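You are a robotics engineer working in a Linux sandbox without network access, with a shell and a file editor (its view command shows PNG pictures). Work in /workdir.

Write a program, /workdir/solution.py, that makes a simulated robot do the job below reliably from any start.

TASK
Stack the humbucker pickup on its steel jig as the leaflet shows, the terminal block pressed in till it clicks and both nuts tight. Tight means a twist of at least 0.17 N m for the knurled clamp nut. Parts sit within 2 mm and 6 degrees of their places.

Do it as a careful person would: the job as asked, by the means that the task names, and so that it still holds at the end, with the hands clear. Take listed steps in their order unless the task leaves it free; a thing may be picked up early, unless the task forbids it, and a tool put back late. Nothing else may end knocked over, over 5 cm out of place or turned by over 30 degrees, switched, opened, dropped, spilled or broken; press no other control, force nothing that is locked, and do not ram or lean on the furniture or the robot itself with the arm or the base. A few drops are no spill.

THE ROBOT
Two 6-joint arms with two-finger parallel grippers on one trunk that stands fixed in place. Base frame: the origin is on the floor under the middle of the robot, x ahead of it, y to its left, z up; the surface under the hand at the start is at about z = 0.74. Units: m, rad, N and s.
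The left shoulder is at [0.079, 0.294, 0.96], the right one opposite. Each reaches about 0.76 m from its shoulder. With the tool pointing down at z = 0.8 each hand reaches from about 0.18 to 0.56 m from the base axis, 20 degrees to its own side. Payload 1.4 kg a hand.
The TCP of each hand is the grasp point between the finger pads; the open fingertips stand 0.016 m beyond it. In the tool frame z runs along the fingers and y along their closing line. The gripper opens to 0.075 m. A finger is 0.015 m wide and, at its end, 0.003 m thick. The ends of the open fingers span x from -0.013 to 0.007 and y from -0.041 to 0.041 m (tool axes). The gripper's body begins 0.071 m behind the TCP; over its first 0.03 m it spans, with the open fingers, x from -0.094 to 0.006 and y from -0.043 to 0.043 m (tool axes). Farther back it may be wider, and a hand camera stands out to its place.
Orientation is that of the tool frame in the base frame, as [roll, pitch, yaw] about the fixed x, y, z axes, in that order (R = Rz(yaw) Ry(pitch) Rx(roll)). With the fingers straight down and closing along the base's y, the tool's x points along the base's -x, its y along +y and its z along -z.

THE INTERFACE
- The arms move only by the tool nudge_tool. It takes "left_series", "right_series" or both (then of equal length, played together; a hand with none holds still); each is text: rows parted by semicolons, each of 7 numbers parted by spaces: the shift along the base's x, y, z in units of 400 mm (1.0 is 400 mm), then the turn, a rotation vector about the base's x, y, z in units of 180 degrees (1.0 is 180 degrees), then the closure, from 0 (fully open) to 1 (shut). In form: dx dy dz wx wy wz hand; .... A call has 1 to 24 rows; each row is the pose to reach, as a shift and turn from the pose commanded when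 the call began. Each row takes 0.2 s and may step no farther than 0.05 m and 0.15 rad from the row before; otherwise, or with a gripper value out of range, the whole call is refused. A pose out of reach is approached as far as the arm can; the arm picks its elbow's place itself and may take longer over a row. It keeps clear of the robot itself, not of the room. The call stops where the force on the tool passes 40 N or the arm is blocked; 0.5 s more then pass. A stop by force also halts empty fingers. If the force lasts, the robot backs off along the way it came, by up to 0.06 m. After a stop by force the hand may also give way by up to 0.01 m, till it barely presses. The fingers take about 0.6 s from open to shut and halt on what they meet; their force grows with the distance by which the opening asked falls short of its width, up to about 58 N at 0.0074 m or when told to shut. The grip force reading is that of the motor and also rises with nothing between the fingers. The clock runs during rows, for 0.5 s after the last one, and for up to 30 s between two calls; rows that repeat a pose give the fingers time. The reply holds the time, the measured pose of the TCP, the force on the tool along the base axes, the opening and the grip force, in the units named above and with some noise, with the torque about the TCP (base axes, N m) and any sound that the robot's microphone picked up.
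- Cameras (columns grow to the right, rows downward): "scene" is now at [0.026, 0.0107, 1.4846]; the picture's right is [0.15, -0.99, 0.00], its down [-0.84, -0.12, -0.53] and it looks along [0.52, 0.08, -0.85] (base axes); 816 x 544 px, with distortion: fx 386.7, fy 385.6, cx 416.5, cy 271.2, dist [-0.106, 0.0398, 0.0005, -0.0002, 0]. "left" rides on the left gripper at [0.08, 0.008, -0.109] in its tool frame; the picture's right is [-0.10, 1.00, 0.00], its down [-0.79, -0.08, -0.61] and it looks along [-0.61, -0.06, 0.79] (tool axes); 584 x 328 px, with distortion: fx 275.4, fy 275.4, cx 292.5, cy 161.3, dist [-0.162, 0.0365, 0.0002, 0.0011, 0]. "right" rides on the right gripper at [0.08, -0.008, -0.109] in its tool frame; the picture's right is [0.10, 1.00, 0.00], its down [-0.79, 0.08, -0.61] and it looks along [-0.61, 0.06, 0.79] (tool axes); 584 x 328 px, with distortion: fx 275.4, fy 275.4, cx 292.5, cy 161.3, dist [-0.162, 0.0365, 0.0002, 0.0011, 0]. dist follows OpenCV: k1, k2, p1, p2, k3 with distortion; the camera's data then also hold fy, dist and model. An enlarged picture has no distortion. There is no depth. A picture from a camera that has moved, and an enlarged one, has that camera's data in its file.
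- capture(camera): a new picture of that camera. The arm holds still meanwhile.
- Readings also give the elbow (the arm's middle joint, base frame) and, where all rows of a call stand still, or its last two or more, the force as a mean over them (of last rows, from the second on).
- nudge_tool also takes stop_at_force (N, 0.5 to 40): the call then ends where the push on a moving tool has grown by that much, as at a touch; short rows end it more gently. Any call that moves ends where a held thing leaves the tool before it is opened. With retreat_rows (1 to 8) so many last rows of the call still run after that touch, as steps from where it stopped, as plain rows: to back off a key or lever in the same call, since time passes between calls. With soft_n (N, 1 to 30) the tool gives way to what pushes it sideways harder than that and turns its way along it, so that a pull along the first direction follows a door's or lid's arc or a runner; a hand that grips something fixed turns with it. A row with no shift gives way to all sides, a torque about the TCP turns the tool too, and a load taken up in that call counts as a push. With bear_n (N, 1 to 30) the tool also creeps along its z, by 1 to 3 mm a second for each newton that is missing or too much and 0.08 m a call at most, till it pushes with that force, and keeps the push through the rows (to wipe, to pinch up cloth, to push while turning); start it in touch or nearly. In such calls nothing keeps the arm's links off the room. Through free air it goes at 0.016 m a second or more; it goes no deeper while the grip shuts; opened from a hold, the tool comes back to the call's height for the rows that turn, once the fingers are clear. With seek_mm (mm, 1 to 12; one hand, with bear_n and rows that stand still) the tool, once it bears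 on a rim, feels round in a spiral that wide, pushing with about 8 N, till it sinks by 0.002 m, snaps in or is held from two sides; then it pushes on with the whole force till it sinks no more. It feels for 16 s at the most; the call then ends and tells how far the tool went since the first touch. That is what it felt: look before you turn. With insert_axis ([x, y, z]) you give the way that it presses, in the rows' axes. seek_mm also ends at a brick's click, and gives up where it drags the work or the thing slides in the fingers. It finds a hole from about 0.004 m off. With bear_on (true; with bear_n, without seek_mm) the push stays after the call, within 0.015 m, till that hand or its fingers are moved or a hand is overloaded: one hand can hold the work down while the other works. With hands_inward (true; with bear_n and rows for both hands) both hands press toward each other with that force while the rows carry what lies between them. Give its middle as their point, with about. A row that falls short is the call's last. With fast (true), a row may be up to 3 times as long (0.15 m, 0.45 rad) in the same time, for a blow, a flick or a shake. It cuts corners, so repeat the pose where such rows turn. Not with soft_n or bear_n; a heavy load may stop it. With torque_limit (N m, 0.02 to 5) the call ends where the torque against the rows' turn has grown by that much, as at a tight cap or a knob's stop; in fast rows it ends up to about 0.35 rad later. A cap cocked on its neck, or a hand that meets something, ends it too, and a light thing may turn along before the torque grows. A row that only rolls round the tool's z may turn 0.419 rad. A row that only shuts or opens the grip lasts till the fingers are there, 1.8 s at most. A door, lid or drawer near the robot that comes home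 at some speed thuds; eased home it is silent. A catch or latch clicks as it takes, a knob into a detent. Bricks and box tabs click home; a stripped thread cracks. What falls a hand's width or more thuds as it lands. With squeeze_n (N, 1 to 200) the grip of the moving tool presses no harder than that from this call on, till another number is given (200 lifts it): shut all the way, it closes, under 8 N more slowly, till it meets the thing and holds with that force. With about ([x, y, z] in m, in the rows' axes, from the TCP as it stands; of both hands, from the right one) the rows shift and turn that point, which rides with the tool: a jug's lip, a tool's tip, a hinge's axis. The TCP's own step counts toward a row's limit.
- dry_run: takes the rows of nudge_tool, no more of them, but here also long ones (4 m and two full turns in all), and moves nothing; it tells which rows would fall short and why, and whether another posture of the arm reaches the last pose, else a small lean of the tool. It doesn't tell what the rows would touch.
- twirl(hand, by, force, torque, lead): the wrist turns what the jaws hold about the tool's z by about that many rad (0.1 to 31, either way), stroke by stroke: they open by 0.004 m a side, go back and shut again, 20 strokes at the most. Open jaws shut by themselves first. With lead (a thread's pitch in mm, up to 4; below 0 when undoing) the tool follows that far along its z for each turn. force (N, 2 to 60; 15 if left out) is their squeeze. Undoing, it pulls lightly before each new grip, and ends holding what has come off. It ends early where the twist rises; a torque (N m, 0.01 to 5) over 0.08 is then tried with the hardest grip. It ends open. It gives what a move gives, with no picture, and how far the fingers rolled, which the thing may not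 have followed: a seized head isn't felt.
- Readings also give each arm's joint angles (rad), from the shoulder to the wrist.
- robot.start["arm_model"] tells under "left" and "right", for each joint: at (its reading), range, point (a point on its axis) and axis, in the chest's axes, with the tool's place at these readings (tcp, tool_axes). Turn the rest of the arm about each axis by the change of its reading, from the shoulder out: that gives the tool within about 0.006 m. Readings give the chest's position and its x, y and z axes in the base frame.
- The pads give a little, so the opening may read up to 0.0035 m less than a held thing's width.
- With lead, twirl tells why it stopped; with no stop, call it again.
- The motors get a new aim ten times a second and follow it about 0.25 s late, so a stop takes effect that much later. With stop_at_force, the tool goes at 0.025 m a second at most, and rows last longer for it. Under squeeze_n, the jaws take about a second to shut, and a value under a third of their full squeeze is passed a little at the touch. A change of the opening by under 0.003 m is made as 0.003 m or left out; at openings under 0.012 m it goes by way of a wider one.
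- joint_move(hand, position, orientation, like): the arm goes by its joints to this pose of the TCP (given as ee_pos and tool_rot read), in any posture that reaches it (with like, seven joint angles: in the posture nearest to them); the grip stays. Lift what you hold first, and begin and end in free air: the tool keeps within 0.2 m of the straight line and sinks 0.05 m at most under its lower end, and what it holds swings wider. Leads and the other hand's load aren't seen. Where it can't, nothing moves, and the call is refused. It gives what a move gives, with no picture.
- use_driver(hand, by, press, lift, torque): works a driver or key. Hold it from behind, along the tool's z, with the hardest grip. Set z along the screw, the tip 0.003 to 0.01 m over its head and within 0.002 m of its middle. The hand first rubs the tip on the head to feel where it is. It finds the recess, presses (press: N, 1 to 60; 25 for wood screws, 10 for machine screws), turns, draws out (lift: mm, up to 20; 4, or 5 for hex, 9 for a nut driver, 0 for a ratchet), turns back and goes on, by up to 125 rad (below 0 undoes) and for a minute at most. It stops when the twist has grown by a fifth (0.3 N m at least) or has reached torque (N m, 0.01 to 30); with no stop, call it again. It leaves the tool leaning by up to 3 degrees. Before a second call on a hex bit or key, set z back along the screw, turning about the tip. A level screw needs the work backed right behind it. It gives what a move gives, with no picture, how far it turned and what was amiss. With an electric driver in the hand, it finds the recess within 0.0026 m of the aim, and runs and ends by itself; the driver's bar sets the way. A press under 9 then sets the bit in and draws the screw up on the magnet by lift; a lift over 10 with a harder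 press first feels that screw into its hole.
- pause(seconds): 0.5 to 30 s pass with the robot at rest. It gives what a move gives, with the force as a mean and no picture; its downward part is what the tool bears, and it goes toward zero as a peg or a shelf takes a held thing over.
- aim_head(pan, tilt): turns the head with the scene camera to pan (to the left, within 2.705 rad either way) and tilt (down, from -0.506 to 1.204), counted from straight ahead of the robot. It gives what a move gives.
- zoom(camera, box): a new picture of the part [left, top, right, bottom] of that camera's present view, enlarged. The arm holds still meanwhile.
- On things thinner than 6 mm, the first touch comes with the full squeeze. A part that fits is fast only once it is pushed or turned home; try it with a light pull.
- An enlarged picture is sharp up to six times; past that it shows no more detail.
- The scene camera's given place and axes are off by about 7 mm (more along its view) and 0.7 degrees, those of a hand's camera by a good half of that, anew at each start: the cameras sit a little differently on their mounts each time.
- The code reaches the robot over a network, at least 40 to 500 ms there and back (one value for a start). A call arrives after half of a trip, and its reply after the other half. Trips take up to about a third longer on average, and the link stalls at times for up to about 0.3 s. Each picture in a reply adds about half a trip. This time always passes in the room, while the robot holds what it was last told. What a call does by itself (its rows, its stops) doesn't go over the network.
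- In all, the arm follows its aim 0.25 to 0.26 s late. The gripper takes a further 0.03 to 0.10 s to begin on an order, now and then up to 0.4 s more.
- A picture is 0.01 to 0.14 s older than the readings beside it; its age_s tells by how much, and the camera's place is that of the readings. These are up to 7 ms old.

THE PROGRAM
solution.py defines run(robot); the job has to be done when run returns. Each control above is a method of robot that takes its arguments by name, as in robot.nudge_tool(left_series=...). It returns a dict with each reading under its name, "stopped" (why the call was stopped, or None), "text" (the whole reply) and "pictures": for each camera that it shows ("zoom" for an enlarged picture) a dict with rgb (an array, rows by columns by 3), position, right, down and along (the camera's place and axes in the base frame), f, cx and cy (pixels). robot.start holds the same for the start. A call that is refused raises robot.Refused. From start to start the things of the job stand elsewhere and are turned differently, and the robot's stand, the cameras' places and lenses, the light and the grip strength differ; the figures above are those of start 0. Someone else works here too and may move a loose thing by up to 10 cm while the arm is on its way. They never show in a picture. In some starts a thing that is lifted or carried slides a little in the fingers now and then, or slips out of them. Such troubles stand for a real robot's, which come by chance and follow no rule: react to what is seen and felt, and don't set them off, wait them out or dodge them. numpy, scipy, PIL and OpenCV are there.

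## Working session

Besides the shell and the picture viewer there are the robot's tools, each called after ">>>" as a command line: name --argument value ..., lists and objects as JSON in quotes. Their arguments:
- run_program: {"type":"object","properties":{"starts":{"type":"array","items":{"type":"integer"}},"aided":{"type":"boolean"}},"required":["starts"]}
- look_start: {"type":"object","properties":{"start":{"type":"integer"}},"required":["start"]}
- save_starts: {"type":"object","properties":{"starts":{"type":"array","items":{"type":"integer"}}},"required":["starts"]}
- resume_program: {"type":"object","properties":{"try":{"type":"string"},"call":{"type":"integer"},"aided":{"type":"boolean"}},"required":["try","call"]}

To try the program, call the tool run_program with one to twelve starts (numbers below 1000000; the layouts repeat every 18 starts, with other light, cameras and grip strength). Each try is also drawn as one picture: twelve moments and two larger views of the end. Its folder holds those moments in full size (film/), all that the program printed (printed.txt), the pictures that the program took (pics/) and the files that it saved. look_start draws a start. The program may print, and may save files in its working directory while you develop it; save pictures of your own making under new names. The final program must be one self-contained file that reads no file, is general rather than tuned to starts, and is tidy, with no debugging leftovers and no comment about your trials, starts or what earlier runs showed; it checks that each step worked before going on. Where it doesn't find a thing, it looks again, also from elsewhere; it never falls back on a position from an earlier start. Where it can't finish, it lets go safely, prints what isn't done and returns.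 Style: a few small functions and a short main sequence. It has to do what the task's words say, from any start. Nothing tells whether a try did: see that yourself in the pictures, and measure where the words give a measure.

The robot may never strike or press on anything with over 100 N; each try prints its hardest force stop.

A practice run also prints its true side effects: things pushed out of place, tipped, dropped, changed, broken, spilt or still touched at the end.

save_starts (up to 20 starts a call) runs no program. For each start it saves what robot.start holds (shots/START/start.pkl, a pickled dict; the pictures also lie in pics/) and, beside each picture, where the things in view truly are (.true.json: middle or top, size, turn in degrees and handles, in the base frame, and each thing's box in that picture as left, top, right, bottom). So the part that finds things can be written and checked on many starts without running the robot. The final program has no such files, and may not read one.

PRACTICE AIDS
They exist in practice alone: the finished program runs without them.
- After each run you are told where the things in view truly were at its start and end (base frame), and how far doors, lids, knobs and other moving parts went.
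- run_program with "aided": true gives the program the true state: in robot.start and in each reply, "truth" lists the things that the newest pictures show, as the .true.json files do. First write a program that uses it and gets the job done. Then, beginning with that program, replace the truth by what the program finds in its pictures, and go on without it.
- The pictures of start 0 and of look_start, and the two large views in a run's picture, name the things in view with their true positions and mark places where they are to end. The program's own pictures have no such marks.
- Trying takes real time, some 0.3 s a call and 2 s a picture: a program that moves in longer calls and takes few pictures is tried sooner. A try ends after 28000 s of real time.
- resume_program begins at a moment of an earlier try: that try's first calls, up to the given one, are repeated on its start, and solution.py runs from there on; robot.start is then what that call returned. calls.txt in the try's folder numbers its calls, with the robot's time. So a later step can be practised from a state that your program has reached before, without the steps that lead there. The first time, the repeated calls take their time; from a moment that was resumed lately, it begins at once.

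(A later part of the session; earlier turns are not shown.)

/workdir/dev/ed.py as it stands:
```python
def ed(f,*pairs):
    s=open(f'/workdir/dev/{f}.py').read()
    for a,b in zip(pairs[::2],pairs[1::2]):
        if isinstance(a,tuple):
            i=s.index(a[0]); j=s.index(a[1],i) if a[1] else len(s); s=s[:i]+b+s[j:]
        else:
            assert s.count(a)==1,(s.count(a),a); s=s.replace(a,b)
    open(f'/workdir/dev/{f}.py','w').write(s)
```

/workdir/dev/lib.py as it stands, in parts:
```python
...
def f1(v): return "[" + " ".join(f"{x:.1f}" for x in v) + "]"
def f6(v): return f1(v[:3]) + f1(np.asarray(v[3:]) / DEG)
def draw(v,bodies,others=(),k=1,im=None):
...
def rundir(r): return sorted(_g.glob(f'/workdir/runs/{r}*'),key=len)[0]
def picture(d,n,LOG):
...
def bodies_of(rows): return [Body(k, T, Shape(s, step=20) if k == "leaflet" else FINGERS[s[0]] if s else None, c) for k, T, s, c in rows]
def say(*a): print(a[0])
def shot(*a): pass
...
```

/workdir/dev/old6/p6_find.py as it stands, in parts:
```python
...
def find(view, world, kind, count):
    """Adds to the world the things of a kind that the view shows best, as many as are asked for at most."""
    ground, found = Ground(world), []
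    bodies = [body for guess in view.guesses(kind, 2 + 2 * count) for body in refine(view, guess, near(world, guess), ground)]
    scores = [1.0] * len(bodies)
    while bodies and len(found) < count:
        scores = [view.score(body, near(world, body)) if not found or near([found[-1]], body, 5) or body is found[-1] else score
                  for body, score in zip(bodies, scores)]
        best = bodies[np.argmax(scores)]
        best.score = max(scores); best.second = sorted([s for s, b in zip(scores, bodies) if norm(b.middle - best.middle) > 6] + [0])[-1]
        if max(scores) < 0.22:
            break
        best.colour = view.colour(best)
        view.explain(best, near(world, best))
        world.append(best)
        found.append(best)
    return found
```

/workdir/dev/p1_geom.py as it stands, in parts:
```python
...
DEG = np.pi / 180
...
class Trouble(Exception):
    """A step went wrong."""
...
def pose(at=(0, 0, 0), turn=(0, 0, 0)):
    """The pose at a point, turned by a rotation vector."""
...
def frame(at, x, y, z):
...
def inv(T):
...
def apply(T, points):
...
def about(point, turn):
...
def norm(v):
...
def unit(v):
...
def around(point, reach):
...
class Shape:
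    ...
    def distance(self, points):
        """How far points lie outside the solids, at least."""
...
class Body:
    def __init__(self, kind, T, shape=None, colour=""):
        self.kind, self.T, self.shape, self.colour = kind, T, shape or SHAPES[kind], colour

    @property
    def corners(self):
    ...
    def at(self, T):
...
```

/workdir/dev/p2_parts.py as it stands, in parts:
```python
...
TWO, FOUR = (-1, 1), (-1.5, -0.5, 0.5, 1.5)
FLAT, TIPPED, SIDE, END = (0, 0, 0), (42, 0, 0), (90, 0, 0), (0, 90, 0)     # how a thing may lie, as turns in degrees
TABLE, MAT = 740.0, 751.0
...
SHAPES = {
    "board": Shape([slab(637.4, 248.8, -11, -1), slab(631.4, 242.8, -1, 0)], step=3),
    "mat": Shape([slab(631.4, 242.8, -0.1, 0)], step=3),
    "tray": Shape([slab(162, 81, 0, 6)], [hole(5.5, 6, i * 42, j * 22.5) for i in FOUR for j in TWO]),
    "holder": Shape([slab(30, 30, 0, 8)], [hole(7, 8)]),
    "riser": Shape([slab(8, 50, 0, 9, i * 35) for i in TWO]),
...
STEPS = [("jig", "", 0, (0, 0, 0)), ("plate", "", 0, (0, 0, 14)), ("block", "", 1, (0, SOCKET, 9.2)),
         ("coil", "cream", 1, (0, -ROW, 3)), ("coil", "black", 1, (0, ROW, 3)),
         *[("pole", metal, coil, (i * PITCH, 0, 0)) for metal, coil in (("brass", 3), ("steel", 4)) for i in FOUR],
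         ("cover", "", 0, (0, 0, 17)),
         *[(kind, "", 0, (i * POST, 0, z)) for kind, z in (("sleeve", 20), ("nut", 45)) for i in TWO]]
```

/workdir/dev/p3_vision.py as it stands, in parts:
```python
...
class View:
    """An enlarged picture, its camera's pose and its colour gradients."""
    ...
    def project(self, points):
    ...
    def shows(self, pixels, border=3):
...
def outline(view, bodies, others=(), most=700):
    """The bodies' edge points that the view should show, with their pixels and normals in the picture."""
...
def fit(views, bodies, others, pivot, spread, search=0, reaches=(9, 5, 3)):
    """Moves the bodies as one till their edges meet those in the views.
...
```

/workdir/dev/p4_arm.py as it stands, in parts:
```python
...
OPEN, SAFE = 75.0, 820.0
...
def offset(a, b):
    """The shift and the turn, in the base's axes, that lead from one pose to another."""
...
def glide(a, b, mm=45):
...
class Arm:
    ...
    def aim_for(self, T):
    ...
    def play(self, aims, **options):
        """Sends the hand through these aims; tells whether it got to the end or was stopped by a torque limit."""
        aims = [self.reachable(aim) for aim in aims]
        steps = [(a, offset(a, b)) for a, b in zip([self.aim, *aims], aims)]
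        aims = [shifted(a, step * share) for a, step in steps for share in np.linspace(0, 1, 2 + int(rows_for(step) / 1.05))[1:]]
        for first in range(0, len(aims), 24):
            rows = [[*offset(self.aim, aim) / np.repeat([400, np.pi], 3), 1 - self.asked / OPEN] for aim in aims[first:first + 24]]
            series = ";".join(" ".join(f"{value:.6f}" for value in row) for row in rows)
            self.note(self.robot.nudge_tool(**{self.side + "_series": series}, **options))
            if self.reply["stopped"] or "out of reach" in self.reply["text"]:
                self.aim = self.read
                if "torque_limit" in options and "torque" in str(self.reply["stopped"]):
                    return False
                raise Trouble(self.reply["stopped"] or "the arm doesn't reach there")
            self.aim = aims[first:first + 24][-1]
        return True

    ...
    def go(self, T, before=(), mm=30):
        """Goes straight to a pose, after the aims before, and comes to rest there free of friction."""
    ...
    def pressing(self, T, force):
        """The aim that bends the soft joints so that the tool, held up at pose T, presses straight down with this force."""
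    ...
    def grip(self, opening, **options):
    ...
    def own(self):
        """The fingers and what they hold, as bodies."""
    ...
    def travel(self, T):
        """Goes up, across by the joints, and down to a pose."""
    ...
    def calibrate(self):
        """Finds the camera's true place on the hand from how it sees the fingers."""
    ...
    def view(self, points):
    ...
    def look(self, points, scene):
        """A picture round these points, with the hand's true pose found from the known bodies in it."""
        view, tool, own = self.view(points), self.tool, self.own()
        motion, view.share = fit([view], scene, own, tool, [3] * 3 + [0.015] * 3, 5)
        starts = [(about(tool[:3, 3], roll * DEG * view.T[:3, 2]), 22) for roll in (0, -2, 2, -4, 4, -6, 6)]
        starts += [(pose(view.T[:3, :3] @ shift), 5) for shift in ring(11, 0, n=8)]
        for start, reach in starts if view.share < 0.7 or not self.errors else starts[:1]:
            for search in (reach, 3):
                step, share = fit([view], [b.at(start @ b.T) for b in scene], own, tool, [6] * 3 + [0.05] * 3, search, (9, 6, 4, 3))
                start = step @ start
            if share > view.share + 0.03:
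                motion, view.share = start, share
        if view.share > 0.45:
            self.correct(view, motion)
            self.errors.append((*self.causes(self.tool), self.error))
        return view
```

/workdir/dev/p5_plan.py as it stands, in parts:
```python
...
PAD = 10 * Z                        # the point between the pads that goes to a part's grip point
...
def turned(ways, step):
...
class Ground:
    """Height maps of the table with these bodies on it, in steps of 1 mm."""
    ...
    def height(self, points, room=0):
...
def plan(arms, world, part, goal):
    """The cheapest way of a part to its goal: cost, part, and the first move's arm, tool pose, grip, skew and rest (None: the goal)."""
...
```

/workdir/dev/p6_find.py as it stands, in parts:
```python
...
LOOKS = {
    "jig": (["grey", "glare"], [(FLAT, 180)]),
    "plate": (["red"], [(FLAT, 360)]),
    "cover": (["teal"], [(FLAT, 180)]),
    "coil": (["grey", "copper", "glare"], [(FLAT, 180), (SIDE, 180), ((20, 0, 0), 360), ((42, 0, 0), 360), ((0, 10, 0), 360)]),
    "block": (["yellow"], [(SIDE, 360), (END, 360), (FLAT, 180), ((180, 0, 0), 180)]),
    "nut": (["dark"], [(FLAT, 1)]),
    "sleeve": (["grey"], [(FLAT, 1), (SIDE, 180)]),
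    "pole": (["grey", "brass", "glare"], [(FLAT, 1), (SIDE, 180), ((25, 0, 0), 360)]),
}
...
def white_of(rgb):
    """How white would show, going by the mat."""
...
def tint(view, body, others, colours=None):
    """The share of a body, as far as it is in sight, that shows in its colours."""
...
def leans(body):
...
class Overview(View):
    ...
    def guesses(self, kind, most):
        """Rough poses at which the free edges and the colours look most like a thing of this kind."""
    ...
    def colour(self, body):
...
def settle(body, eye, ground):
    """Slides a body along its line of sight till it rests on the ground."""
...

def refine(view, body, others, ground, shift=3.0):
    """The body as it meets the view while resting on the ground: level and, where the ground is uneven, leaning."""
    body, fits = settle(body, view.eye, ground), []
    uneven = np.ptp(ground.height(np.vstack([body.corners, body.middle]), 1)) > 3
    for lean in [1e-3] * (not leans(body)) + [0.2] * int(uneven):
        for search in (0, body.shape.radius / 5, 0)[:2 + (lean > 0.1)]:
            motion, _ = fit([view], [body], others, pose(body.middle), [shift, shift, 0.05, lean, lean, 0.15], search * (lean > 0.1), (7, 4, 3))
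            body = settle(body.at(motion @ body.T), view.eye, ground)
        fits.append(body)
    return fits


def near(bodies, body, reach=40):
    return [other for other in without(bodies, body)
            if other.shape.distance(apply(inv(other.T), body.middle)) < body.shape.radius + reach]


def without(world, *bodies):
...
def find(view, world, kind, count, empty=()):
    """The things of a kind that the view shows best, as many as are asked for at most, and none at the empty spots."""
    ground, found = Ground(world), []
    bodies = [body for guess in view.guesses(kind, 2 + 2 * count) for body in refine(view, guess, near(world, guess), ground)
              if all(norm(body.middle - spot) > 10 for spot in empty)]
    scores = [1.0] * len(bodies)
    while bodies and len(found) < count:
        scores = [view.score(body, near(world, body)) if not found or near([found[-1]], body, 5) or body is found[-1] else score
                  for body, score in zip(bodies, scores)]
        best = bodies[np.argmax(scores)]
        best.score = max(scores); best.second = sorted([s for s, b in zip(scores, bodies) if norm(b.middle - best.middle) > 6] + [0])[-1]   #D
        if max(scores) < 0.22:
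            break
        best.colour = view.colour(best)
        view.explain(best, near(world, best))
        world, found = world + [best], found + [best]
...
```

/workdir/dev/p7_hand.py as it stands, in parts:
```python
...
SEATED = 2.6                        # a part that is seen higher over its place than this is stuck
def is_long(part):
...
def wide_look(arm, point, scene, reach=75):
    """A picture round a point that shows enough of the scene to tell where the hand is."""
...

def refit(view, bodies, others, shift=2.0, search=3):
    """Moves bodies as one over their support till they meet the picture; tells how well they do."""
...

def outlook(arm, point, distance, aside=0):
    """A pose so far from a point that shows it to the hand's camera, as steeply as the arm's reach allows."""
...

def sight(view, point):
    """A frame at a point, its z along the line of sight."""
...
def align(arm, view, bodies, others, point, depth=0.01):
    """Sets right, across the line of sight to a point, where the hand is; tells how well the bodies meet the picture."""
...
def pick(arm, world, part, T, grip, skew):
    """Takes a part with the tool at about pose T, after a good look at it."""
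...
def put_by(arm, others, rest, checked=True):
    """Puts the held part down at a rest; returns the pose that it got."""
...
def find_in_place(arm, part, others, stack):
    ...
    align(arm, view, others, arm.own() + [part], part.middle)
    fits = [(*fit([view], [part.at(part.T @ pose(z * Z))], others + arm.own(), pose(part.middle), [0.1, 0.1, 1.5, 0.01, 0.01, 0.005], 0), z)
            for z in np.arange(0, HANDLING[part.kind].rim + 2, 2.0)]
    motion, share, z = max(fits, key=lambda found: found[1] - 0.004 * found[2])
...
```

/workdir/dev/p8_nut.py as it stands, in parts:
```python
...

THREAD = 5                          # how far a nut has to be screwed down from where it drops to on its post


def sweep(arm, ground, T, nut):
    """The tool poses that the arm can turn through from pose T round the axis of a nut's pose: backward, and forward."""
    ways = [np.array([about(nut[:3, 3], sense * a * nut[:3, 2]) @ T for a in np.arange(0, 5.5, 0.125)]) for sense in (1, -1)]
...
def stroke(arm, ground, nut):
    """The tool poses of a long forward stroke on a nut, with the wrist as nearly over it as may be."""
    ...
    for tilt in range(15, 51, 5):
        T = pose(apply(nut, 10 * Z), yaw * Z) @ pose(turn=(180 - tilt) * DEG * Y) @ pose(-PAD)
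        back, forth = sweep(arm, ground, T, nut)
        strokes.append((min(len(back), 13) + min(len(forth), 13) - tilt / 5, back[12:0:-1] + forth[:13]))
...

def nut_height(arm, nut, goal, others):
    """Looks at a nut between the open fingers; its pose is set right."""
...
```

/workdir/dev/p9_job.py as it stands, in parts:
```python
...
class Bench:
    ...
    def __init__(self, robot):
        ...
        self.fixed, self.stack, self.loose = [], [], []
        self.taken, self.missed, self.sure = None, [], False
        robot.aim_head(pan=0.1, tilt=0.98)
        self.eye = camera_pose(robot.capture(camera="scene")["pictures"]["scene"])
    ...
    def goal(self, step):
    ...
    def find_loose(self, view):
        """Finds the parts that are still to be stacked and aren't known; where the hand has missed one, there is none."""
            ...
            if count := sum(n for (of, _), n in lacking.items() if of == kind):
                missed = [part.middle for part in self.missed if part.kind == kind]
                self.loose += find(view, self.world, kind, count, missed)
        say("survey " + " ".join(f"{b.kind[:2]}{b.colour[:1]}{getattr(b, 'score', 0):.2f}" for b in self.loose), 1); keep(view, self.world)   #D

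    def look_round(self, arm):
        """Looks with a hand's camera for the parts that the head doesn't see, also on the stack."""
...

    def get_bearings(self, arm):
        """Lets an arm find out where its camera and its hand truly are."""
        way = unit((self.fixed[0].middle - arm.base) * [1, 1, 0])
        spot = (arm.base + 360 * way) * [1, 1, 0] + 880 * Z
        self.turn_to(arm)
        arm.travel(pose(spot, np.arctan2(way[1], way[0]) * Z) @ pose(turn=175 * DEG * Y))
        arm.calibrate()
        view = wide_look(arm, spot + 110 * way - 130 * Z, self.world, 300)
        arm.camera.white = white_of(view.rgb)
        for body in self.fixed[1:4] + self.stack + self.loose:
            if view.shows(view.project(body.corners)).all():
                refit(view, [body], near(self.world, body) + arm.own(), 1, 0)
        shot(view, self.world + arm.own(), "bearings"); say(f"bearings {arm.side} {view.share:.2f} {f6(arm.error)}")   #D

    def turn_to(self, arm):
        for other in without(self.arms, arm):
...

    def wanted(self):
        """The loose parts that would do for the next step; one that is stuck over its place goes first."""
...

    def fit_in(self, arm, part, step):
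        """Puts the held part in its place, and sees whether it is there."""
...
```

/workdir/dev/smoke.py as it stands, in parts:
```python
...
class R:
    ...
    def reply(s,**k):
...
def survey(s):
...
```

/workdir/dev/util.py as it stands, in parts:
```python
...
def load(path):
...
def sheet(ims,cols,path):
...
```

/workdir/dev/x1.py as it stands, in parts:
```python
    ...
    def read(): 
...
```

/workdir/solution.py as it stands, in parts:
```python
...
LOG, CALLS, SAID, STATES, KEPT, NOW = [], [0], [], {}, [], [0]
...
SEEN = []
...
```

```bash
cd /workdir/dev; export OMP_NUM_THREADS=1 OPENBLAS_NUM_THREADS=1; python - <<'E'
from ed import ed
ed('p1_geom','''        self.kind, self.T, self.shape, self.colour = kind, T, shape or SHAPES[kind], colour
''','''        self.kind, self.T, self.shape, self.colour, self.score = kind, T, shape or SHAPES[kind], colour, 1
''')
ed('p4_arm',
'''or was stopped by a torque limit."""''','''or, under a torque limit, was stopped."""''',
'''                if "torque_limit" in options and "torque" in str(self.reply["stopped"]):''','''                if "torque_limit" in options:''',
'''        view, tool, own = self.view(points), self.tool, self.own()
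''','''        view, tool, own = self.view(points), self.tool, self.own()
        if len(outline(view, scene, own)[0]) < 100:     # too little is in sight to go by
            view.share = 0.5
            return view
''')
ed('p6_find',
'''    uneven = np.ptp(ground.height(np.vstack([body.corners, body.middle]), 1)) > 3
''','''    uneven = body.kind != "jig" and np.ptp(ground.height(np.vstack([body.corners, body.middle]), 1)) > 3
''',
'''        best.score = max(scores); best.second''','''        best.second''',
'''        best.colour = view.colour(best)
''','''        best.score, best.colour = max(scores), view.colour(best)
''')
ed('p7_hand',
('def refit(','def outlook('),'''def hinge(body, others):
    """The frame about whose x a jig may rock where it reaches over the board's edge; else None."""
    for board in (other for other in others if (body.kind, other.kind) == ("jig", "board")):
        if board.shape.distance(apply(inv(board.T), body.corners) * [1, 1, 0]).max() > 15:
            return frame(body.T[:3, 3], *board.T[:3, :3].T)


def refit(view, bodies, others, shift=2.0, search=3):
    """Moves bodies as one over their support till they meet the picture; tells how well they do."""
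    first = bodies[0]
    pivot, freedom = hinge(first, others), (0.4, 0.03, 2e-4)
    if pivot is None:
        pivot, freedom = pose(first.middle), (0.5, 0.02, 0.02) if abs(first.T[2, :3]).max() < 0.9999 else (0.05, 2e-4, 2e-4)
    motion, share = fit([view], bodies, others, pivot, [shift, shift, *freedom, shift / first.shape.radius], search)
    for body in bodies:
        body.T = motion @ body.T
    return share


def seek(view, bodies, others, reach):
    """Like refit, for bodies that may have been pushed as far as the reach; they stay as they are if they aren't found."""
    best, edge = (0, bodies), hinge(bodies[0], others)
    starts = [(4, 0 * Z)] + [(4, way * 3 * DEG * edge[:3, 0]) for way in TWO if edge is not None]
    for search, turn in starts + [(reach, turn * reach / 2 / max(bodies[0].shape.radius, 25) * Z) for turn in (0, -1, 1, -2, 2)]:
        moved = [body.at(about(bodies[0].middle, turn) @ body.T) for body in bodies]
        if (share := refit(view, moved, others, 3, search)) > best[0] + 0.03:
            best = share, moved
        if best[0] > 0.75:
            break
    for body, there in zip(bodies, best[1]) if best[0] > 0.5 else ():
        body.T = there.T
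    return best[0]


''',
'def sight(view, point):','''def attitude(views, part, others):
    """How well a part meets two views at best, whichever way it lies, and its pose then."""
    fits = []
    for turn in turned([*LOOKS[part.kind][1], ((25, 0, 0), 360), ((55, 0, 0), 360)], 45):
        T = pose(part.middle) @ turn @ pose(-part.shape.middle)
        for search in (12, 0):
            motion, share = fit(views, [part.at(T)], others, pose(apply(T, part.shape.middle)), [6] * 3 + [0.2] * 3, search, (6, 4, 3))
            T = motion @ T
        if part.at(T).corners[:, 2].min() > TABLE - 4 and min(tint(view, part.at(T), others) for view in views) > 0.06:
            fits.append((share, T))
    return max(fits, key=lambda found: found[0], default=(0, part.T))


def examine(arm, part, others):
    """Looks at a small part from two sides to find how it lies; tells whether it is there at all."""
    views, arm.asked = [], OPEN
    for aside in (0.6, -0.6):
        arm.travel(outlook(arm, part.middle, 50, aside))
        views.append(wide_look(arm, part.middle, others, 55))
    resting = max(seek(view, [part], others, 6) * (tint(view, part, others) > 0.06) for view in views)
    both = fit(views, [part], others, pose(part.middle), [2, 2, 0.5, 0.01, 0.01, 0.05])[1]
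    share, T = attitude(views, part, others)
    say(f" examine {part.kind} {f1(part.middle)} resting {resting:.2f} both {both:.2f} free {share:.2f} {f1(part.at(T).middle)} up {f1(T[:3, 2])}", 1)   #D
    if share > max(0.5, both + 0.1):
        part.T = T
    shot(views[-1], others + [part], "examine")   #D
    return share > 0.5 or resting > 0.65


def sight(view, point):''',
'''    fits = [(*fit([view], [part.at(part.T @ pose(z * Z))], others + arm.own(), pose(part.middle), [0.1, 0.1, 1.5, 0.01, 0.01, 0.005], 0), z)
''','''    loose = part.kind in ("sleeve", "nut")
    spread = [0.1 + 0.6 * loose] * 2 + [1.5, 0.01, 0.01, 0.005]
    fits = [(*fit([view], [part.at(part.T @ pose(z * Z))], others + arm.own(), pose(part.middle), spread, 1.5 * loose), z)
''')
E
cat > t_ex.py <<'E'
from lib import *
import time
d=rundir('024_start21'); LOG,SEEN,STATES,KEPT=pickle.load(open(d+'/log.pkl','rb'))
S={n:(T,rows) for n,l,T,rows in SEEN}
vs=[View(picture(d,n,LOG),S[n][0]) for n in (392,500)]
B=bodies_of(S[392][1]); part=min((b for b in B if b.kind=='pole'),key=lambda b:norm(b.middle-[473,-145,768])); O=[b for b in without(B,part) if b.kind!='finger']
t=time.time(); print('both',fit(vs,[part],O,pose(part.middle),[2,2,.5,.01,.01,.05])[1]); sh,T=attitude(vs,part,O); print(sh,part.at(T).middle,np.arccos(abs(T[2,2]))/DEG,part.at(T).corners[:,2].min(),time.time()-t)
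ims=[]
for v in vs:
    im=draw(v,[part.at(T)],O,k=4); x,y=(4*v.project(part.at(T).middle)).astype(int); ims.append(np.ascontiguousarray(im[y-150:y+150,x-150:x+150][::-1,::-1]))
# sleeves
d=rundir('024_start20'); LOG,SEEN,STATES,KEPT=pickle.load(open(d+'/log.pkl','rb'))
for n,l,T,rows in SEEN:
    B=bodies_of(rows)
    if l=='placed' and B[-3].kind=='sleeve':
        v=View(picture(d,n,LOG),T); jig=[b for b in B if b.kind=='jig'][0]; part=B[-3].at(jig.T@pose(STEPS[14][3])); O=without(B,B[-3])
        fits=[(*fit([v],[part.at(part.T@pose(z*Z))],O,pose(part.middle),[.7,.7,1.5,.01,.01,.005],1.5),z) for z in np.arange(0,32,2.)]
        m,s,z=max(fits,key=lambda f:f[1]-.004*f[2]); seen=part.at(m@part.T@pose(z*Z)); print(n,f'{s:.2f}',f6(offset(part.T,seen.T)))
        if len(ims)<5:
            im=draw(v,[seen],O,k=1.5); x,y=(1.5*v.project(seen.middle)).astype(int); ims.append(np.ascontiguousarray(im[max(0,y-150):y+150,x-150:x+150][::-1,::-1]))
sheet(ims,5,'/tmp/a.png')
E
python t_ex.py
```

```text
both 0.4791666666666667
0.7058823529411765 [ 476.9 -143.1  758.4] 27.221645540994757 746.5586288967261 1.0638256072998047
388 0.95 [-1.3 0.8 -0.0][0.5 -0.6 0.0]
391 0.96 [-1.3 0.9 0.2][0.3 -0.6 0.0]
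395 0.96 [-1.4 1.0 -0.1][0.2 -0.3 0.0]
```

View /tmp/a.png

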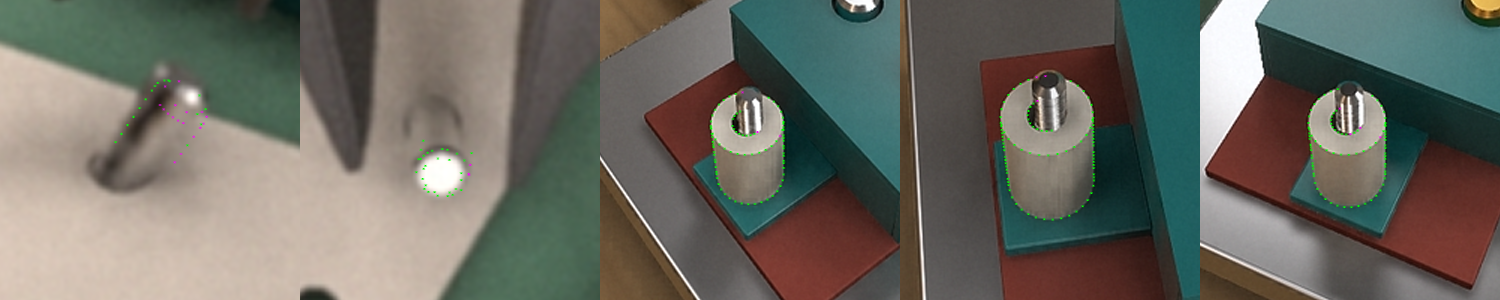

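```bash
cd /workdir/dev; export OMP_NUM_THREADS=1 OPENBLAS_NUM_THREADS=1; python - <<'E'
from ed import ed
ed('p7_hand',
('def attitude(','def examine('),'''def attitude(views, part, others):
    """How well a part that rests on the ground meets two views at best, whichever way it lies, and its pose then."""
    ground, fits = Ground(others), []
    for turn in turned([*LOOKS[part.kind][1], ((25, 0, 0), 360), ((65, 0, 0), 360)], 30):
        body = part.at(pose(part.middle) @ turn @ pose(-part.shape.middle))
        for search in (8, 2, 0):
            body = settle(body, views[search == 2].eye, ground)
            lean = 0.1 if leans(body) else 1e-3
            motion, share = fit(views, [body], others, pose(body.middle), [1 + search / 2] * 2 + [0.3, lean, lean, 0.15], search, (6, 4, 3))
            body = body.at(motion @ body.T)
        fits.append((share * (min(tint(view, body, others) for view in views) > 0.06) - 0.05 * leans(body), body.T))
    global FITS; FITS = fits   #D
    return max(fits, key=lambda found: found[0])


''')
E
python - <<'E'
s=open('t_ex.py').read()
s=s[:s.index('# sleeves')]+'''
for sh,T in sorted(FITS,key=lambda f:-f[0])[:8]: print(f'{sh:.2f}',part.at(T).middle,f1(T[:3,2]*100),part.at(T).corners[:,2].min())
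tray=[b for b in B if b.kind=='tray'][0]; print([f1(apply(tray.T,c.mean(0))) for c,_ in tray.shape.rims])
sheet(ims,5,'/tmp/a.png')
'''
open('t_ex.py','w').write(s)
E
python t_ex.py
```

```text
both 0.4791666666666667
0.5306122448979592 [ 477.8 -141.4  761.6] 89.99928986626429 756.8546480905172 2.3483238220214844Traceback (most recent call last):
  File "/workdir/dev/t_ex.py", line 12, in <module>
    for sh,T in sorted(FITS,key=lambda f:-f[0])[:8]: print(f'{sh:.2f}',part.at(T).middle,f1(T[:3,2]*100),part.at(T).corners[:,2].min())
                       ^^^^
NameError: name 'FITS' is not defined
```

View /tmp/a.png

```text
The path /tmp/a.png does not exist. Please provide a valid path.
```

```bash
cd /workdir/dev; export OMP_NUM_THREADS=1 OPENBLAS_NUM_THREADS=1; sed -i 's/sorted(FITS/sorted(__import__("lib").FITS/' t_ex.py; cat >> t_ex.py <<'E'
ims=[]
for n in (392,500,504):
    v=View(picture(d,n,LOG),S[n][0]); hole=min((apply(tray.T,c.mean(0)) for c,_ in tray.shape.rims),key=lambda h:norm(h-[470,-145,757]))
    best=[]
    for az in range(0,360,15):
        T=pose(hole-[0,0,2])@pose(turn=az*DEG*Z)@pose(turn=29*DEG*Y)@pose(-2.3*Z); m,s=fit([v],[part.at(T)],O,pose(hole),[.5,.5,.3,.05,.05,.05],1); best.append((s,az,m@T))
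    s,az,T=max(best,key=lambda f:f[0]); print(n,f'{s:.2f}',az,part.at(T).middle,' '.join(f'{b[0]*100:.0f}' for b in best))
    k=4 if n<504 else 2
    im=draw(v,[part.at(T)],O,k=k); x,y=(k*v.project(part.at(T).middle)).astype(int); ims.append(np.ascontiguousarray(im[y-150:y+150,x-150:x+150][::-1,::-1]))
sheet(ims,5,'/tmp/a.png')
E
python t_ex.py
```

```text
both 0.4791666666666667
0.5306122448979592 [ 477.8 -141.4  761.6] 89.99928986626429 756.8546480905172 2.496762990951538
0.53 [ 477.8 -141.4  761.6] [98.7 -16.4 -0.0] 756.8546480905172
0.53 [ 482.9 -145.   769.2] [-26.7 -21.2 94.0] 757.1668025730673
0.53 [ 482.9 -145.   769.2] [-26.7 -21.2 94.0] 757.1668025730673
0.50 [ 472.4 -146.3  767.6] [63.5 -13.8 76.0] 756.6159801964207
0.50 [ 472.4 -146.3  767.6] [63.5 -13.8 76.0] 756.6159801964207
0.48 [ 471.4 -146.5  762.3] [-6.7 -86.5 49.8] 753.1025116200577
0.48 [ 472.5 -146.3  768.2] [66.0 -10.0 74.5] 757.3458416118585
0.48 [ 472.5 -146.3  768.2] [66.0 -10.0 74.5] 757.3458416118585
['[427.3 -98.7 757.0]', '[472.3 -98.9 757.0]', '[427.2 -140.7 757.0]', '[472.2 -140.9 757.0]', '[427.0 -182.7 757.0]', '[472.0 -182.9 757.0]', '[426.9 -224.7 757.0]', '[471.9 -224.9 757.0]']
392 0.57 315 [ 475.  -144.4  763. ] 24 14 16 21 30 18 15 22 30 36 40 28 37 53 38 35 43 50 51 49 45 57 55 54
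500 0.68 300 [ 475.4 -143.8  763. ] 43 44 34 20 18 23 30 47 49 23 27 46 38 29 35 30 49 54 64 38 68 62 67 67
504 0.84 330 [ 476.2 -143.4  763.1] 35 42 50 45 30 40 37 44 41 39 41 24 28 36 35 33 36 44 44 35 79 79 84 80
```

View /tmp/a.png

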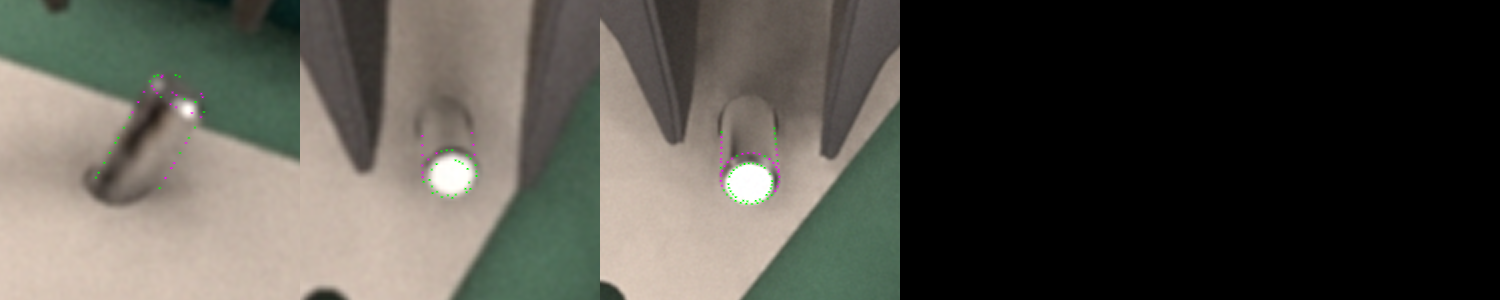

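```bash
cd /workdir/dev; export OMP_NUM_THREADS=1 OPENBLAS_NUM_THREADS=1; python - <<'E'
from ed import ed
ed('p6_find',
'''[(FLAT, 1), (SIDE, 180), ((25, 0, 0), 360)]),''','''[(FLAT, 1), (SIDE, 180)]),''',
'def near(bodies','''def askew(kind, world):
    """Poles as they would lean in the holes of the tray."""
    holes = [apply(tray.T, corners.mean(0) - 2 * Z) for tray in world if (kind, tray.kind) == ("pole", "tray") for corners, _ in tray.shape.rims]
    return [Body(kind, pose(at) @ turn @ pose(-2.3 * Z)) for at in holes for turn in turned([((29, 0, 0), 360)], 20)]


def near(bodies''',
'''    bodies = [body for guess in view.guesses(kind, 2 + 2 * count) for body in refine(view, guess, near(world, guess), ground)
              if all(norm(body.middle - spot) > 10 for spot in empty)]
''','''    bodies = [body for guess in view.guesses(kind, 2 + 2 * count) for body in refine(view, guess, near(world, guess), ground)]
    bodies = [body for body in bodies + askew(kind, world) if all(norm(body.middle - spot) > 10 for spot in empty)]
''')
ed('p7_hand',
('def attitude(','def sight('),'''def attitude(views, part, others):
    """How well a part meets two views at best, whichever way it lies, and its pose then."""
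    ground, fits = Ground(others), []
    turns = turned([*LOOKS[part.kind][1], ((68, 0, 0), 360)], 30)
    bodies = [settle(part.at(pose(part.middle) @ turn @ pose(-part.shape.middle)), views[0].eye, ground) for turn in turns]
    for body in [part.at(part.T), *bodies] + [body for body in askew(part.kind, others) if norm(body.middle - part.middle) < 15]:
        lean = 0.1 if leans(body) else 2e-4
        for shift, search in ((3, 6), (1, 1.5)):
            body.T = fit(views, [body], others, pose(body.middle), [shift, shift, 0.3, lean, lean, 0.15], search)[0] @ body.T
        shares = [fit([view], [body], others, pose(body.middle), [0.5] * 3 + [0.01] * 3, 1.5)[1] * (tint(view, body, others) > 0.06) for view in views]
        fits.append((np.mean(shares) - 0.04 * leans(body), body.T))
    global FITS; FITS = fits   #D
    return max(fits, key=lambda found: found[0])


def examine(arm, part, others):
    """Looks at a small part from two sides to find how it lies; tells whether it is there at all."""
    views, arm.asked = [], OPEN
    for aside in (0.6, -0.6):
        arm.travel(outlook(arm, part.middle, 50, aside))
        wide_look(arm, part.middle, others)
        views.append(arm.view(around(part.middle, 32)))
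    share, T = attitude(views, part, others)
    say(f" examine {part.kind} {part.score:.2f} {f1(part.middle)} up {f1(part.T[:3, 2])}: {share:.2f} {f1(part.at(T).middle)} up {f1(T[:3, 2])}", 1)   #D
    shot(views[-1], others + [part.at(T)], "examine")   #D
    if share > 0.48:
        part.T, part.score = T, 1
    return share > 0.48


''')
E
sed -i 's/for n in (392,500)\]/for n in (392,504)]/' t_ex.py; python t_ex.py | head -11; python t_find.py 3 8 0 9 12 2
```

```text
both 0.35766423357664234
0.6691228070175438 [ 476.6 -144.   762.2] 24.686844611855225 750.3006155299047 2.3918583393096924
0.67 [ 476.6 -144.   762.2] [31.3 -27.7 90.9] 750.3006155299047
0.63 [ 477.7 -143.5  762.3] [22.5 -31.7 92.1] 750.3763551855557
0.63 [ 476.8 -144.1  762.7] [30.2 -26.2 91.6] 750.7883319711701
0.61 [ 475.5 -144.5  762.8] [41.3 -23.3 88.1] 751.0092584587125
0.50 [ 480.5 -146.8  768.9] [0.0 0.0 100.0] 757.4202065963137
0.50 [ 480.5 -146.8  768.9] [0.0 -0.0 100.0] 757.4191369770947
0.47 [ 473.  -140.6  762.6] [-44.8 -22.8 86.5] 750.8755530791427
0.46 [ 475.5 -141.2  765.2] [-90.2 -43.2 -2.1] 760.3132663589882
['[427.3 -98.7 757.0]', '[472.3 -98.9 757.0]', '[427.2 -140.7 757.0]', '[472.2 -140.9 757.0]', '[427.0 -182.7 757.0]', '[472.0 -182.9 757.0]', '[426.9 -224.7 757.0]', '[471.9 -224.9 757.0]']
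3 |ji 76 (29)|pl 75 (7)|co 96 (6)|co 73b-12 53c23 (19)|bl 77 (35)|nu 91 85 (19)|sl 72 71 (23)|po 84b 71s 67b 65b 62b 52s 37s 34s (20)  23s  pole[467, -145, 763]t29[-0.6 -0.9 5.5]
8 |ji 32 (19)|pl 74 (6)|co 91 (5)|co 47c22 40b-3 (21)|bl 77 (24)|nu 93 86 (20)|sl 88 86 (19)|po 85b 75s 73b 71s 68s 66b 55s 43b (19)  23s  jig[412, 72, 774]t2[5.1 -2.0 2.0]
0 |ji 76 (17)|pl 75 (6)|co 95 (4)|co 78b-7 55c25 (25)|bl 65 (28)|nu 93 92 (28)|sl 81 65 (23)|po 82b 82b 73b 72b 66s 52s 49s 41s (29)  23s
9 |ji 72 (19)|pl 74 (6)|co 96 (23)|co 75b-9 46c12 (31)|bl 75 (30)|nu 92 78 (19)|sl 89 78 (26)|po 81b 70b 67b 65s 62s 56s 52s 51b (29)  26s
12 |ji 36 (18)|pl 71 (5)|co 97 (7)|co 84b-6 67c31 (24)|bl 72 (15)|nu 91 89 (20)|sl 84 83 (18)|po 88b 84b 65b 63b 58s 51s 50s 50s (25)  24s
2 |ji 67 (26)|pl 75 (6)|co 96 (5)|co 65b-10 45c15 (22)|bl 78 (32)|nu 91 91 (20)|sl 84 69 (19)|po 80b 73b 72b 71s 70b 64s 53s 46s (18)  28s
```

```bash
cd /workdir/dev; export OMP_NUM_THREADS=1 OPENBLAS_NUM_THREADS=1; python - <<'E'
from ed import ed
s=open('p7_hand.py').read(); i=s.index('def hinge('); j=s.index('def outlook('); block=s[i:j]
open('p7_hand.py','w').write(s[:i]+s[j:])
ed('p6_find',
'def refine(view',block+'def refine(view',
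'''        fits.append(body)
    return fits
''','''        fits.append(body)
    if hinge(body, others) is not None:
        fits.append(body.at(body.T))
        seek(view, fits[-1:], others, 8)
    return fits
''',
'''def refine(view, body, others, ground, shift=3.0):''','''def refine(view, body, others, ground):''',
'[shift, shift, 0.05, lean, lean, 0.15]','[3, 3, 0.05, lean, lean, 0.15]')
E
python t_find.py 8 12 2 10 17 13; python - <<'E'
from lib import *
for s in (2,8,10,12,13,17):
    for k,T,_ in pickle.load(open(f'/tmp/w{s}.pkl','rb')):
        if k=='jig': print(s,f1(T[:3,3]),f1(T[:3,2]/DEG))
E
```

```text
12 |ji 44 (18)|pl 71 (5)|co 97 (7)|co 84b-6 67c31 (24)|bl 72 (15)|nu 91 89 (20)|sl 84 83 (18)|po 88b 84b 65b 63b 58s 51s 50s 50s (25)  21s
8 |ji 48 (19)|pl 74 (6)|co 91 (5)|co 47c22 40b-3 (21)|bl 77 (24)|nu 93 86 (20)|sl 88 86 (19)|po 85b 75s 73b 71s 68s 66b 55s 43b (19)  24s
10 |ji 55 (14)|pl 75 (5)|co 96 (4)|co 68b-7 62c26 (21)|bl 73 (27)|nu 91 91 (30)|sl 87 77 (32)|po 85b 78b 72s 70b 47b 46s 43s 30s (28)  22s  pole[488, -125, 762]t0[-3.0 1.2 6.6]
2 |ji 72 (26)|pl 75 (6)|co 96 (5)|co 65b-10 45c15 (22)|bl 78 (32)|nu 91 91 (20)|sl 84 69 (19)|po 80b 73b 72b 71s 70b 64s 53s 46s (18)  28s
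17 |ji 79 (27)|pl 75 (7)|co 95 (4)|co 76b-6 60c24 (16)|bl 71 (28)|nu 92 92 (20)|sl 81 62 (18)|po 88b 85b 83b 80s 76b 74s 61s 50s (22)  23s
13 |ji 65 (35)|pl 75 (6)|co 97 (5)|co 82b-6 53c27 (40)|bl 68 (20)|nu 90 89 (30)|sl 81 79 (27)|po 88b 80b 77b 72b 60s 56s 52s 35s (27)  22s
2 [431.4 30.0 750.0] [-0.6 0.0 57.3]
8 [421.5 80.1 750.1] [-0.6 0.1 57.3]
10 [419.9 53.2 750.6] [1.0 0.1 57.3]
12 [401.2 227.4 750.5] [-1.9 0.0 57.3]
13 [496.6 171.8 751.0] [0.1 0.0 57.3]
17 [437.2 61.9 750.3] [1.0 0.1 57.3]
```

```bash
cd /workdir/dev; export OMP_NUM_THREADS=1 OPENBLAS_NUM_THREADS=1; python - <<'E'
from ed import ed
ed('p7_hand',
('def attitude(','def examine('),'''def attitude(views, part, others):
    """How well a part meets two views at best, whichever way it lies, and its pose then."""
    def fitted(body, shift, lift):
        lean = 0.1 if leans(body) else 2e-4
        return body.at(fit(views, [body], others, pose(body.middle), [shift, shift, lift, lean, lean, 0.15], 2 * shift)[0] @ body.T)

    def score(body):
        shares = [fit([view], [body], others, pose(body.middle), [0.5] * 3 + [0.01] * 3, 1.5)[1] for view in views]
        return np.mean(shares) * all(tint(view, body, others) > 0.06 for view in views) - 0.04 * leans(body)

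    ground, turns = Ground(others), turned([*LOOKS[part.kind][1], ((68, 0, 0), 360)], 30)
    bodies = [fitted(part.at(pose(part.middle) @ turn @ pose(-part.shape.middle)), 4, 4) for turn in turns]
    bodies = [part] + [settle(body, body.middle + 1000 * Z, ground) for body in bodies]
    bodies += [body for body in askew(part.kind, others) if norm(body.middle - part.middle) < 15]
    bodies = [fitted(fitted(body, 2, 0.3), 0.7, 0.3) for body in bodies]
    global FITS; FITS = [(score(body), body.T) for body in bodies]   #D
    return max(((score(body), body.T) for body in bodies), key=lambda found: found[0])


''')
ed('p8_nut',
('THREAD = 5','def sweep('),'''THREAD = 5                          # how far a nut has to be screwed down from where it drops to on its post
TIGHT = 0.4                         # the twist to be read, in N m: the 0.17 that are asked for, with room for the joints' friction


''',
'''        T = pose(apply(nut, 10 * Z), yaw * Z) @ pose(turn=(180 - tilt) * DEG * Y) @ pose(-PAD)
''','''        T = pose(apply(nut, 10 * Z), np.cross(Z, nut[:3, 2])) @ pose(turn=yaw * Z) @ pose(turn=(180 - tilt) * DEG * Y) @ pose(-PAD)
''',
('def nut_height(',None),'''def get_round(arm, nut, goal, others, T):
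    """Brings the open fingers round a nut, to pose T; tells how high the nut still stands over its goal."""
    for _ in range(3):
        arm.go(T, mm=8)
        view = arm.view(around(nut.middle, 40))
        align(arm, view, others + [nut], arm.own(), nut.middle)
        motion, share = fit([view], [nut], others + arm.own(), nut.T, [0.15, 0.15, 1, 0.005, 0.005, 0.005], 1)
        shot(view, others + [nut] + arm.own(), "nut"); say(f"  nut {share:.2f} tint {tint(view, nut, others + arm.own()):.2f} {f6(offset(goal, motion @ nut.T))} err {f6(arm.error)} miss {f6(offset(T, arm.tool))}")   #D
        if share < 0.3:
            raise Trouble("the nut is not to be seen between the fingers")
        height = (motion @ nut.T - goal)[2, 3]
        nut.T = goal @ pose(height * Z)
        if norm(offset(T, arm.tool)[:3]) < 3:
            break
    return height


def wrench(arm, way):
    """Twists the held nut on in small steps; tells whether it got tight, which it also is if hard-gripping fingers ride over its corners."""
    twists, openings = [], []
    for T in way:
        went = arm.play([arm.pressing(T, 2)] * 4, torque_limit=1)
        twists.append(arm.reply[arm.side + "_moment"][2])
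        openings.append(arm.opening)
        twist = max(np.convolve(twists, [0.5, 0.5]))
        if (tight := twist > TIGHT or twist > 0.8 * TIGHT and arm.opening > min(openings) + 0.8) or not went:
            break
    say(" twist " + " ".join(f"{100 * m:.0f}/{w:.1f}" for m, w in zip(twists, openings)), 1)   #D
    arm.play([arm.aim_for(arm.tool)] * 3, torque_limit=1)
    return tight


def tighten(arm, nut, goal, others):
    """Screws a nut down stroke by stroke, with a light grip till it is nearly seated, and twists it tight."""
    def reached():
        return int(np.argmin([norm(offset(T, arm.tool)[3:]) for T in way]))

    ground, stopped, arm.asked = Ground(others), False, 39
    arm.travel(pose(25 * Z) @ stroke(arm, ground, nut.T)[0])
    wide_look(arm, nut.middle, others, 100)
    for count in range(28):
        way = stroke(arm, ground, nut.T)
        height = get_round(arm, nut, goal, others, way[0])
        hard = height < 1.3 or height < SEATED and (stopped or count > 14)
        arm.grip(0, squeeze_n=48 if hard else 12)
        w = arm.opening   #D
        stopped = not arm.play([arm.pressing(T, 1.5) for T in way[1:]], torque_limit=0.15)
        say(f" stroke {count} of {len(way)} h {height:.2f} {hard} w {w:.1f} {arm.opening:.1f} at {reached()} pad {f1(apply(arm.tool, PAD) - nut.T[:3, 3])} M {arm.reply[arm.side + '_moment']} F {arm.reply[arm.side + '_contact_force']}", stopped)   #D
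        tight = hard and stopped and arm.opening > 18 and wrench(arm, way[reached():])
        arm.grip(39)
        if tight:
            return arm.play(glide(arm.aim, arm.aim_for(pose(28 * Z) @ arm.tool), 8))
        arm.play([arm.aim_for(T) for T in way[reached()::-1]])
    raise Trouble("the nut doesn't get tight")
''')
ed('p9_job',
'''        self.taken, self.missed, self.sure = None, [], False
''','''        self.taken, self.slack, self.troubles, self.empty, self.view = None, False, 0, [], None
''',
'''                missed = [part.middle for part in self.missed if part.kind == kind]
                self.loose += find(view, self.world, kind, count, missed)
''','''                self.loose += find(view, self.world, kind, count, [spot for of, spot in self.empty if of == kind])
        self.view = view
''',
('    def get_bearings(','    def turn_to('),'''    def get_bearings(self, arm):
        """Lets an arm find out where its camera and its hand truly are."""
        way = unit((self.fixed[0].middle - arm.base) * [1, 1, 0])
        spot = (arm.base + 360 * way) * [1, 1, 0] + 880 * Z
        self.turn_to(arm)
        arm.travel(pose(spot, np.arctan2(way[1], way[0]) * Z) @ pose(turn=175 * DEG * Y))
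        arm.calibrate()
        view = wide_look(arm, spot + 110 * way - 130 * Z, self.world, 300)
        arm.camera.white = white_of(view.rgb)
        for body in self.fixed[1:4] + self.stack + self.loose:
            if view.shows(view.project(body.corners)).all() or hinge(body, self.fixed) is not None:
                refit(view, [body], near(self.world, body) + arm.own(), 1, 0)
        shot(view, self.world + arm.own(), "bearings"); say(f"bearings {arm.side} {view.share:.2f} {f6(arm.error)} jig up {f1(self.stack[0].T[:3, 2] / DEG)}")   #D

''',
('    def wanted(','    def fit_in('),'''    def verify(self, part):
        """Has a close look at a doubtful part; if it isn't there, the next best in the last overview takes its turn."""
        arm = min(self.arms, key=lambda arm: norm(arm.base - part.middle))
        self.turn_to(arm)
        if not examine(arm, part, without(self.world, part)):
            self.empty.append((part.kind, part.middle))
            self.loose.remove(part)
            self.find_loose(self.view)

    def wanted(self):
        """The loose parts that would do for the next step; one that is stuck over its place goes first."""
        step, lookers = len(self.stack), list(self.arms)
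        for _ in range(8):
            parts = [part for part in self.loose if (part.kind, part.colour) == STEPS[step][:2]]
            if sure := [part for part in parts if is_long(part) or part.score > (0.99 if self.troubles > 1 else 0.48)]:
                return [part for part in sure if norm((part.T - self.goal(step))[:2, 3]) < 3] or sure
            if parts:
                self.verify(parts[0])
            elif lookers:
                self.look_round(lookers.pop())
        self.empty = []
        raise Trouble("it is not to be seen")

    def place(self):
        """Brings a part for the next step to its place, by way of the table where the first grip can't take it there."""
        step = len(self.stack)
        for _ in range(5):
            plans = [plan(self.arms, self.world, part, self.goal(step)) for part in self.wanted()]
            cost, self.taken, arm, T, grip, skew, rest = min(plans, key=lambda move: move[0])
            say(f"{step} {self.taken.kind} {self.taken.colour} at {f1(self.taken.middle)} {arm.side} cost {cost:.0f} tilt {np.arctan2(-T[2, 0], -T[2, 2]) / DEG:.0f} skew {skew / DEG:.0f} rest {rest is not None and f1(rest[:3, 3])}", step in (1, 3, 5, 13, 16))   #D
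            if np.isinf(cost):
                raise Trouble("there is no way to take it to its place")
            self.turn_to(arm)
            self.empty.append((self.taken.kind, self.taken.middle))
            pick(arm, self.world, self.taken, T, grip, skew)
            self.empty.pop()
            if rest is not None:
                self.taken.T = put_by(arm, without(self.world, self.taken), rest)
                if leans(self.taken):
                    self.survey()
            elif self.fit_in(arm, self.taken, step):
                return
        raise Trouble("it doesn't get to its place")

''')
E
python t_ex.py | head -8; grep -h "  nut " ../runs/02[34]_*/said.txt | awk '{print $4}' | sort | head -12 | tr '\n' ' '; grep -h " stroke " ../runs/024_start22/said.txt | cut -c1-130 | tail -22
```

```text
both 0.35766423357664234
0.6599999999999999 [ 476.6 -143.9  762.2] 24.81877907288388 750.2873993497376 3.2822039127349854
0.66 [ 476.6 -143.9  762.2] [31.1 -28.2 90.8] 750.2873993497376
0.63 [ 475.3 -144.6  763. ] [44.3 -21.9 87.0] 751.2785250724023
0.62 [ 476.8 -144.1  762.6] [30.6 -26.4 91.5] 750.6895068796524
0.61 [ 477.6 -143.4  762.3] [23.0 -32.6 91.7] 750.3756836208275
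0.59 [ 475.3 -141.4  765.3] [49.8 -55.9 66.3] 755.0040966832942
0.50 [ 480.5 -146.8  769. ] [0.0 -0.0 100.0] 757.4621052726095
0.66 0.67 0.67 0.68 0.69 0.70 0.70 0.75 0.76 0.78 0.78 0.79 564  stroke 12 of 25 h 1.03 w 24.1 22.7 turned -130 pad [1.5 -3.7 8.6] M [0.0, 0.05, 0.02] [-0.08, 0.04, -0.05] F [1.7, -0.9, 2.1]
649  stroke 0 of 25 h 0.59 w 23.9 23.2 turned -171 pad [1.1 -0.6 10.8] M [0.02, -0.07, 0.07] [-0.02, -0.03, 0.12] F [1.0, -0.1, 2.
656  stroke 1 of 25 h 0.28 w 24.0 23.4 turned -171 pad [1.0 0.2 10.8] M [-0.01, -0.07, 0.04] [-0.01, 0.01, 0.1] F [0.0, -0.8, 2.3]
699  stroke 0 of 25 h 0.48 w 24.3 23.8 turned -171 pad [0.9 0.0 9.9] M [-0.03, -0.01, 0.03] [0.01, -0.07, 0.09] F [0.1, 0.9, 1.9]
706  stroke 1 of 25 h 0.34 w 24.3 23.6 turned -34 pad [1.5 1.4 9.3] M [-0.01, -0.08, 0.02] [-0.06, -0.06, 0.02] F [-1.9, 1.4, -0.3
839  stroke 0 of 19 h 4.79 w 24.0 24.0 turned -129 pad [-1.8 1.2 7.0] M [0.02, -0.05, -0.04] [0.05, -0.03, 0.06] F [-5.2, -4.7, 0.
845  stroke 1 of 19 h 4.58 w 24.2 24.2 turned -128 pad [-1.7 0.5 10.7] M [0.0, 0.0, -0.05] [0.02, 0.0, 0.08] F [-3.3, -3.9, 0.2]
851  stroke 2 of 19 h 4.65 w 24.2 23.8 turned -128 pad [-1.7 1.2 8.6] M [0.0, -0.02, -0.03] [0.07, -0.01, 0.08] F [-5.4, -3.7, -0.
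857  stroke 3 of 19 h 4.35 w 22.9 22.8 turned -129 pad [-3.3 2.0 8.9] M [0.01, -0.05, 0.01] [0.05, -0.04, 0.09] F [-4.3, -5.0, -0.
863  stroke 4 of 19 h 4.31 w 23.3 23.0 turned -128 pad [-2.0 1.3 6.9] M [-0.01, -0.04, 0.01] [-0.01, 0.04, 0.07] F [-2.2, -2.1, 0.
869  stroke 5 of 19 h 4.17 w 23.6 23.3 turned -129 pad [-0.9 0.6 7.7] M [-0.04, 0.09, 0.01] [0.07, -0.02, 0.06] F [-3.2, -4.4, -0.
875  stroke 6 of 19 h 3.94 w 23.9 23.6 turned -128 pad [-0.8 0.1 10.0] M [0.05, 0.0, 0.04] [0.05, -0.09, 0.02] F [-5.4, -4.6, 1.0]
883  stroke 7 of 19 h 3.57 w 24.1 24.1 turned -129 pad [-2.1 1.4 8.2] M [0.05, -0.08, 0.01] [0.11, -0.03, 0.05] F [-4.1, -4.2, -0.
891  stroke 8 of 19 h 3.19 w 24.2 24.2 turned -128 pad [-1.4 1.7 8.9] M [-0.04, 0.02, 0.01] [-0.02, 0.02, 0.06] F [-2.4, -3.0, 0.2
897  stroke 9 of 19 h 3.05 w 24.0 22.6 turned -128 pad [-2.6 1.7 7.9] M [-0.03, 0.02, 0.05] [-0.09, 0.04, 0.04] F [-2.1, -2.5, 0.6
903  stroke 10 of 19 h 2.70 w 23.4 22.9 turned -128 pad [-2.4 1.5 8.3] M [-0.01, -0.05, -0.04] [0.07, -0.03, 0.08] F [-4.7, -5.0, 
909  stroke 11 of 19 h 2.60 w 23.6 23.4 turned -129 pad [-1.7 2.3 6.0] M [0.02, 0.06, 0.05] [0.02, -0.01, 0.05] F [-3.5, -4.8, -0.
915  stroke 12 of 19 h 2.38 w 23.9 23.8 turned -128 pad [-1.3 1.0 5.9] M [0.04, -0.07, 0.03] [0.0, 0.02, 0.06] F [-3.1, -2.8, 0.2]
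921  stroke 13 of 19 h 2.01 w 24.1 24.1 turned -128 pad [-1.5 1.4 8.7] M [-0.02, 0.03, 0.03] [-0.03, 0.07, 0.04] F [-4.2, -4.7, -1
927  stroke 14 of 19 h 1.69 w 24.4 24.3 turned -129 pad [-2.3 0.9 4.2] M [-0.01, -0.1, 0.01] [0.09, 0.0, 0.05] F [-2.6, -2.2, -0.3
933  stroke 15 of 19 h 1.31 w 24.0 22.7 turned -128 pad [-1.2 0.7 7.5] M [0.0, 0.03, -0.03] [0.11, -0.03, 0.05] F [-3.9, -4.5, -0.
939  stroke 16 of 19 h 0.96 w 23.2 22.9 turned -105 pad [-1.6 0.8 9.3] M [-0.03, 0.06, -0.02] [-0.03, 0.05, -0.01] F [1.8, 2.1, 1.
```

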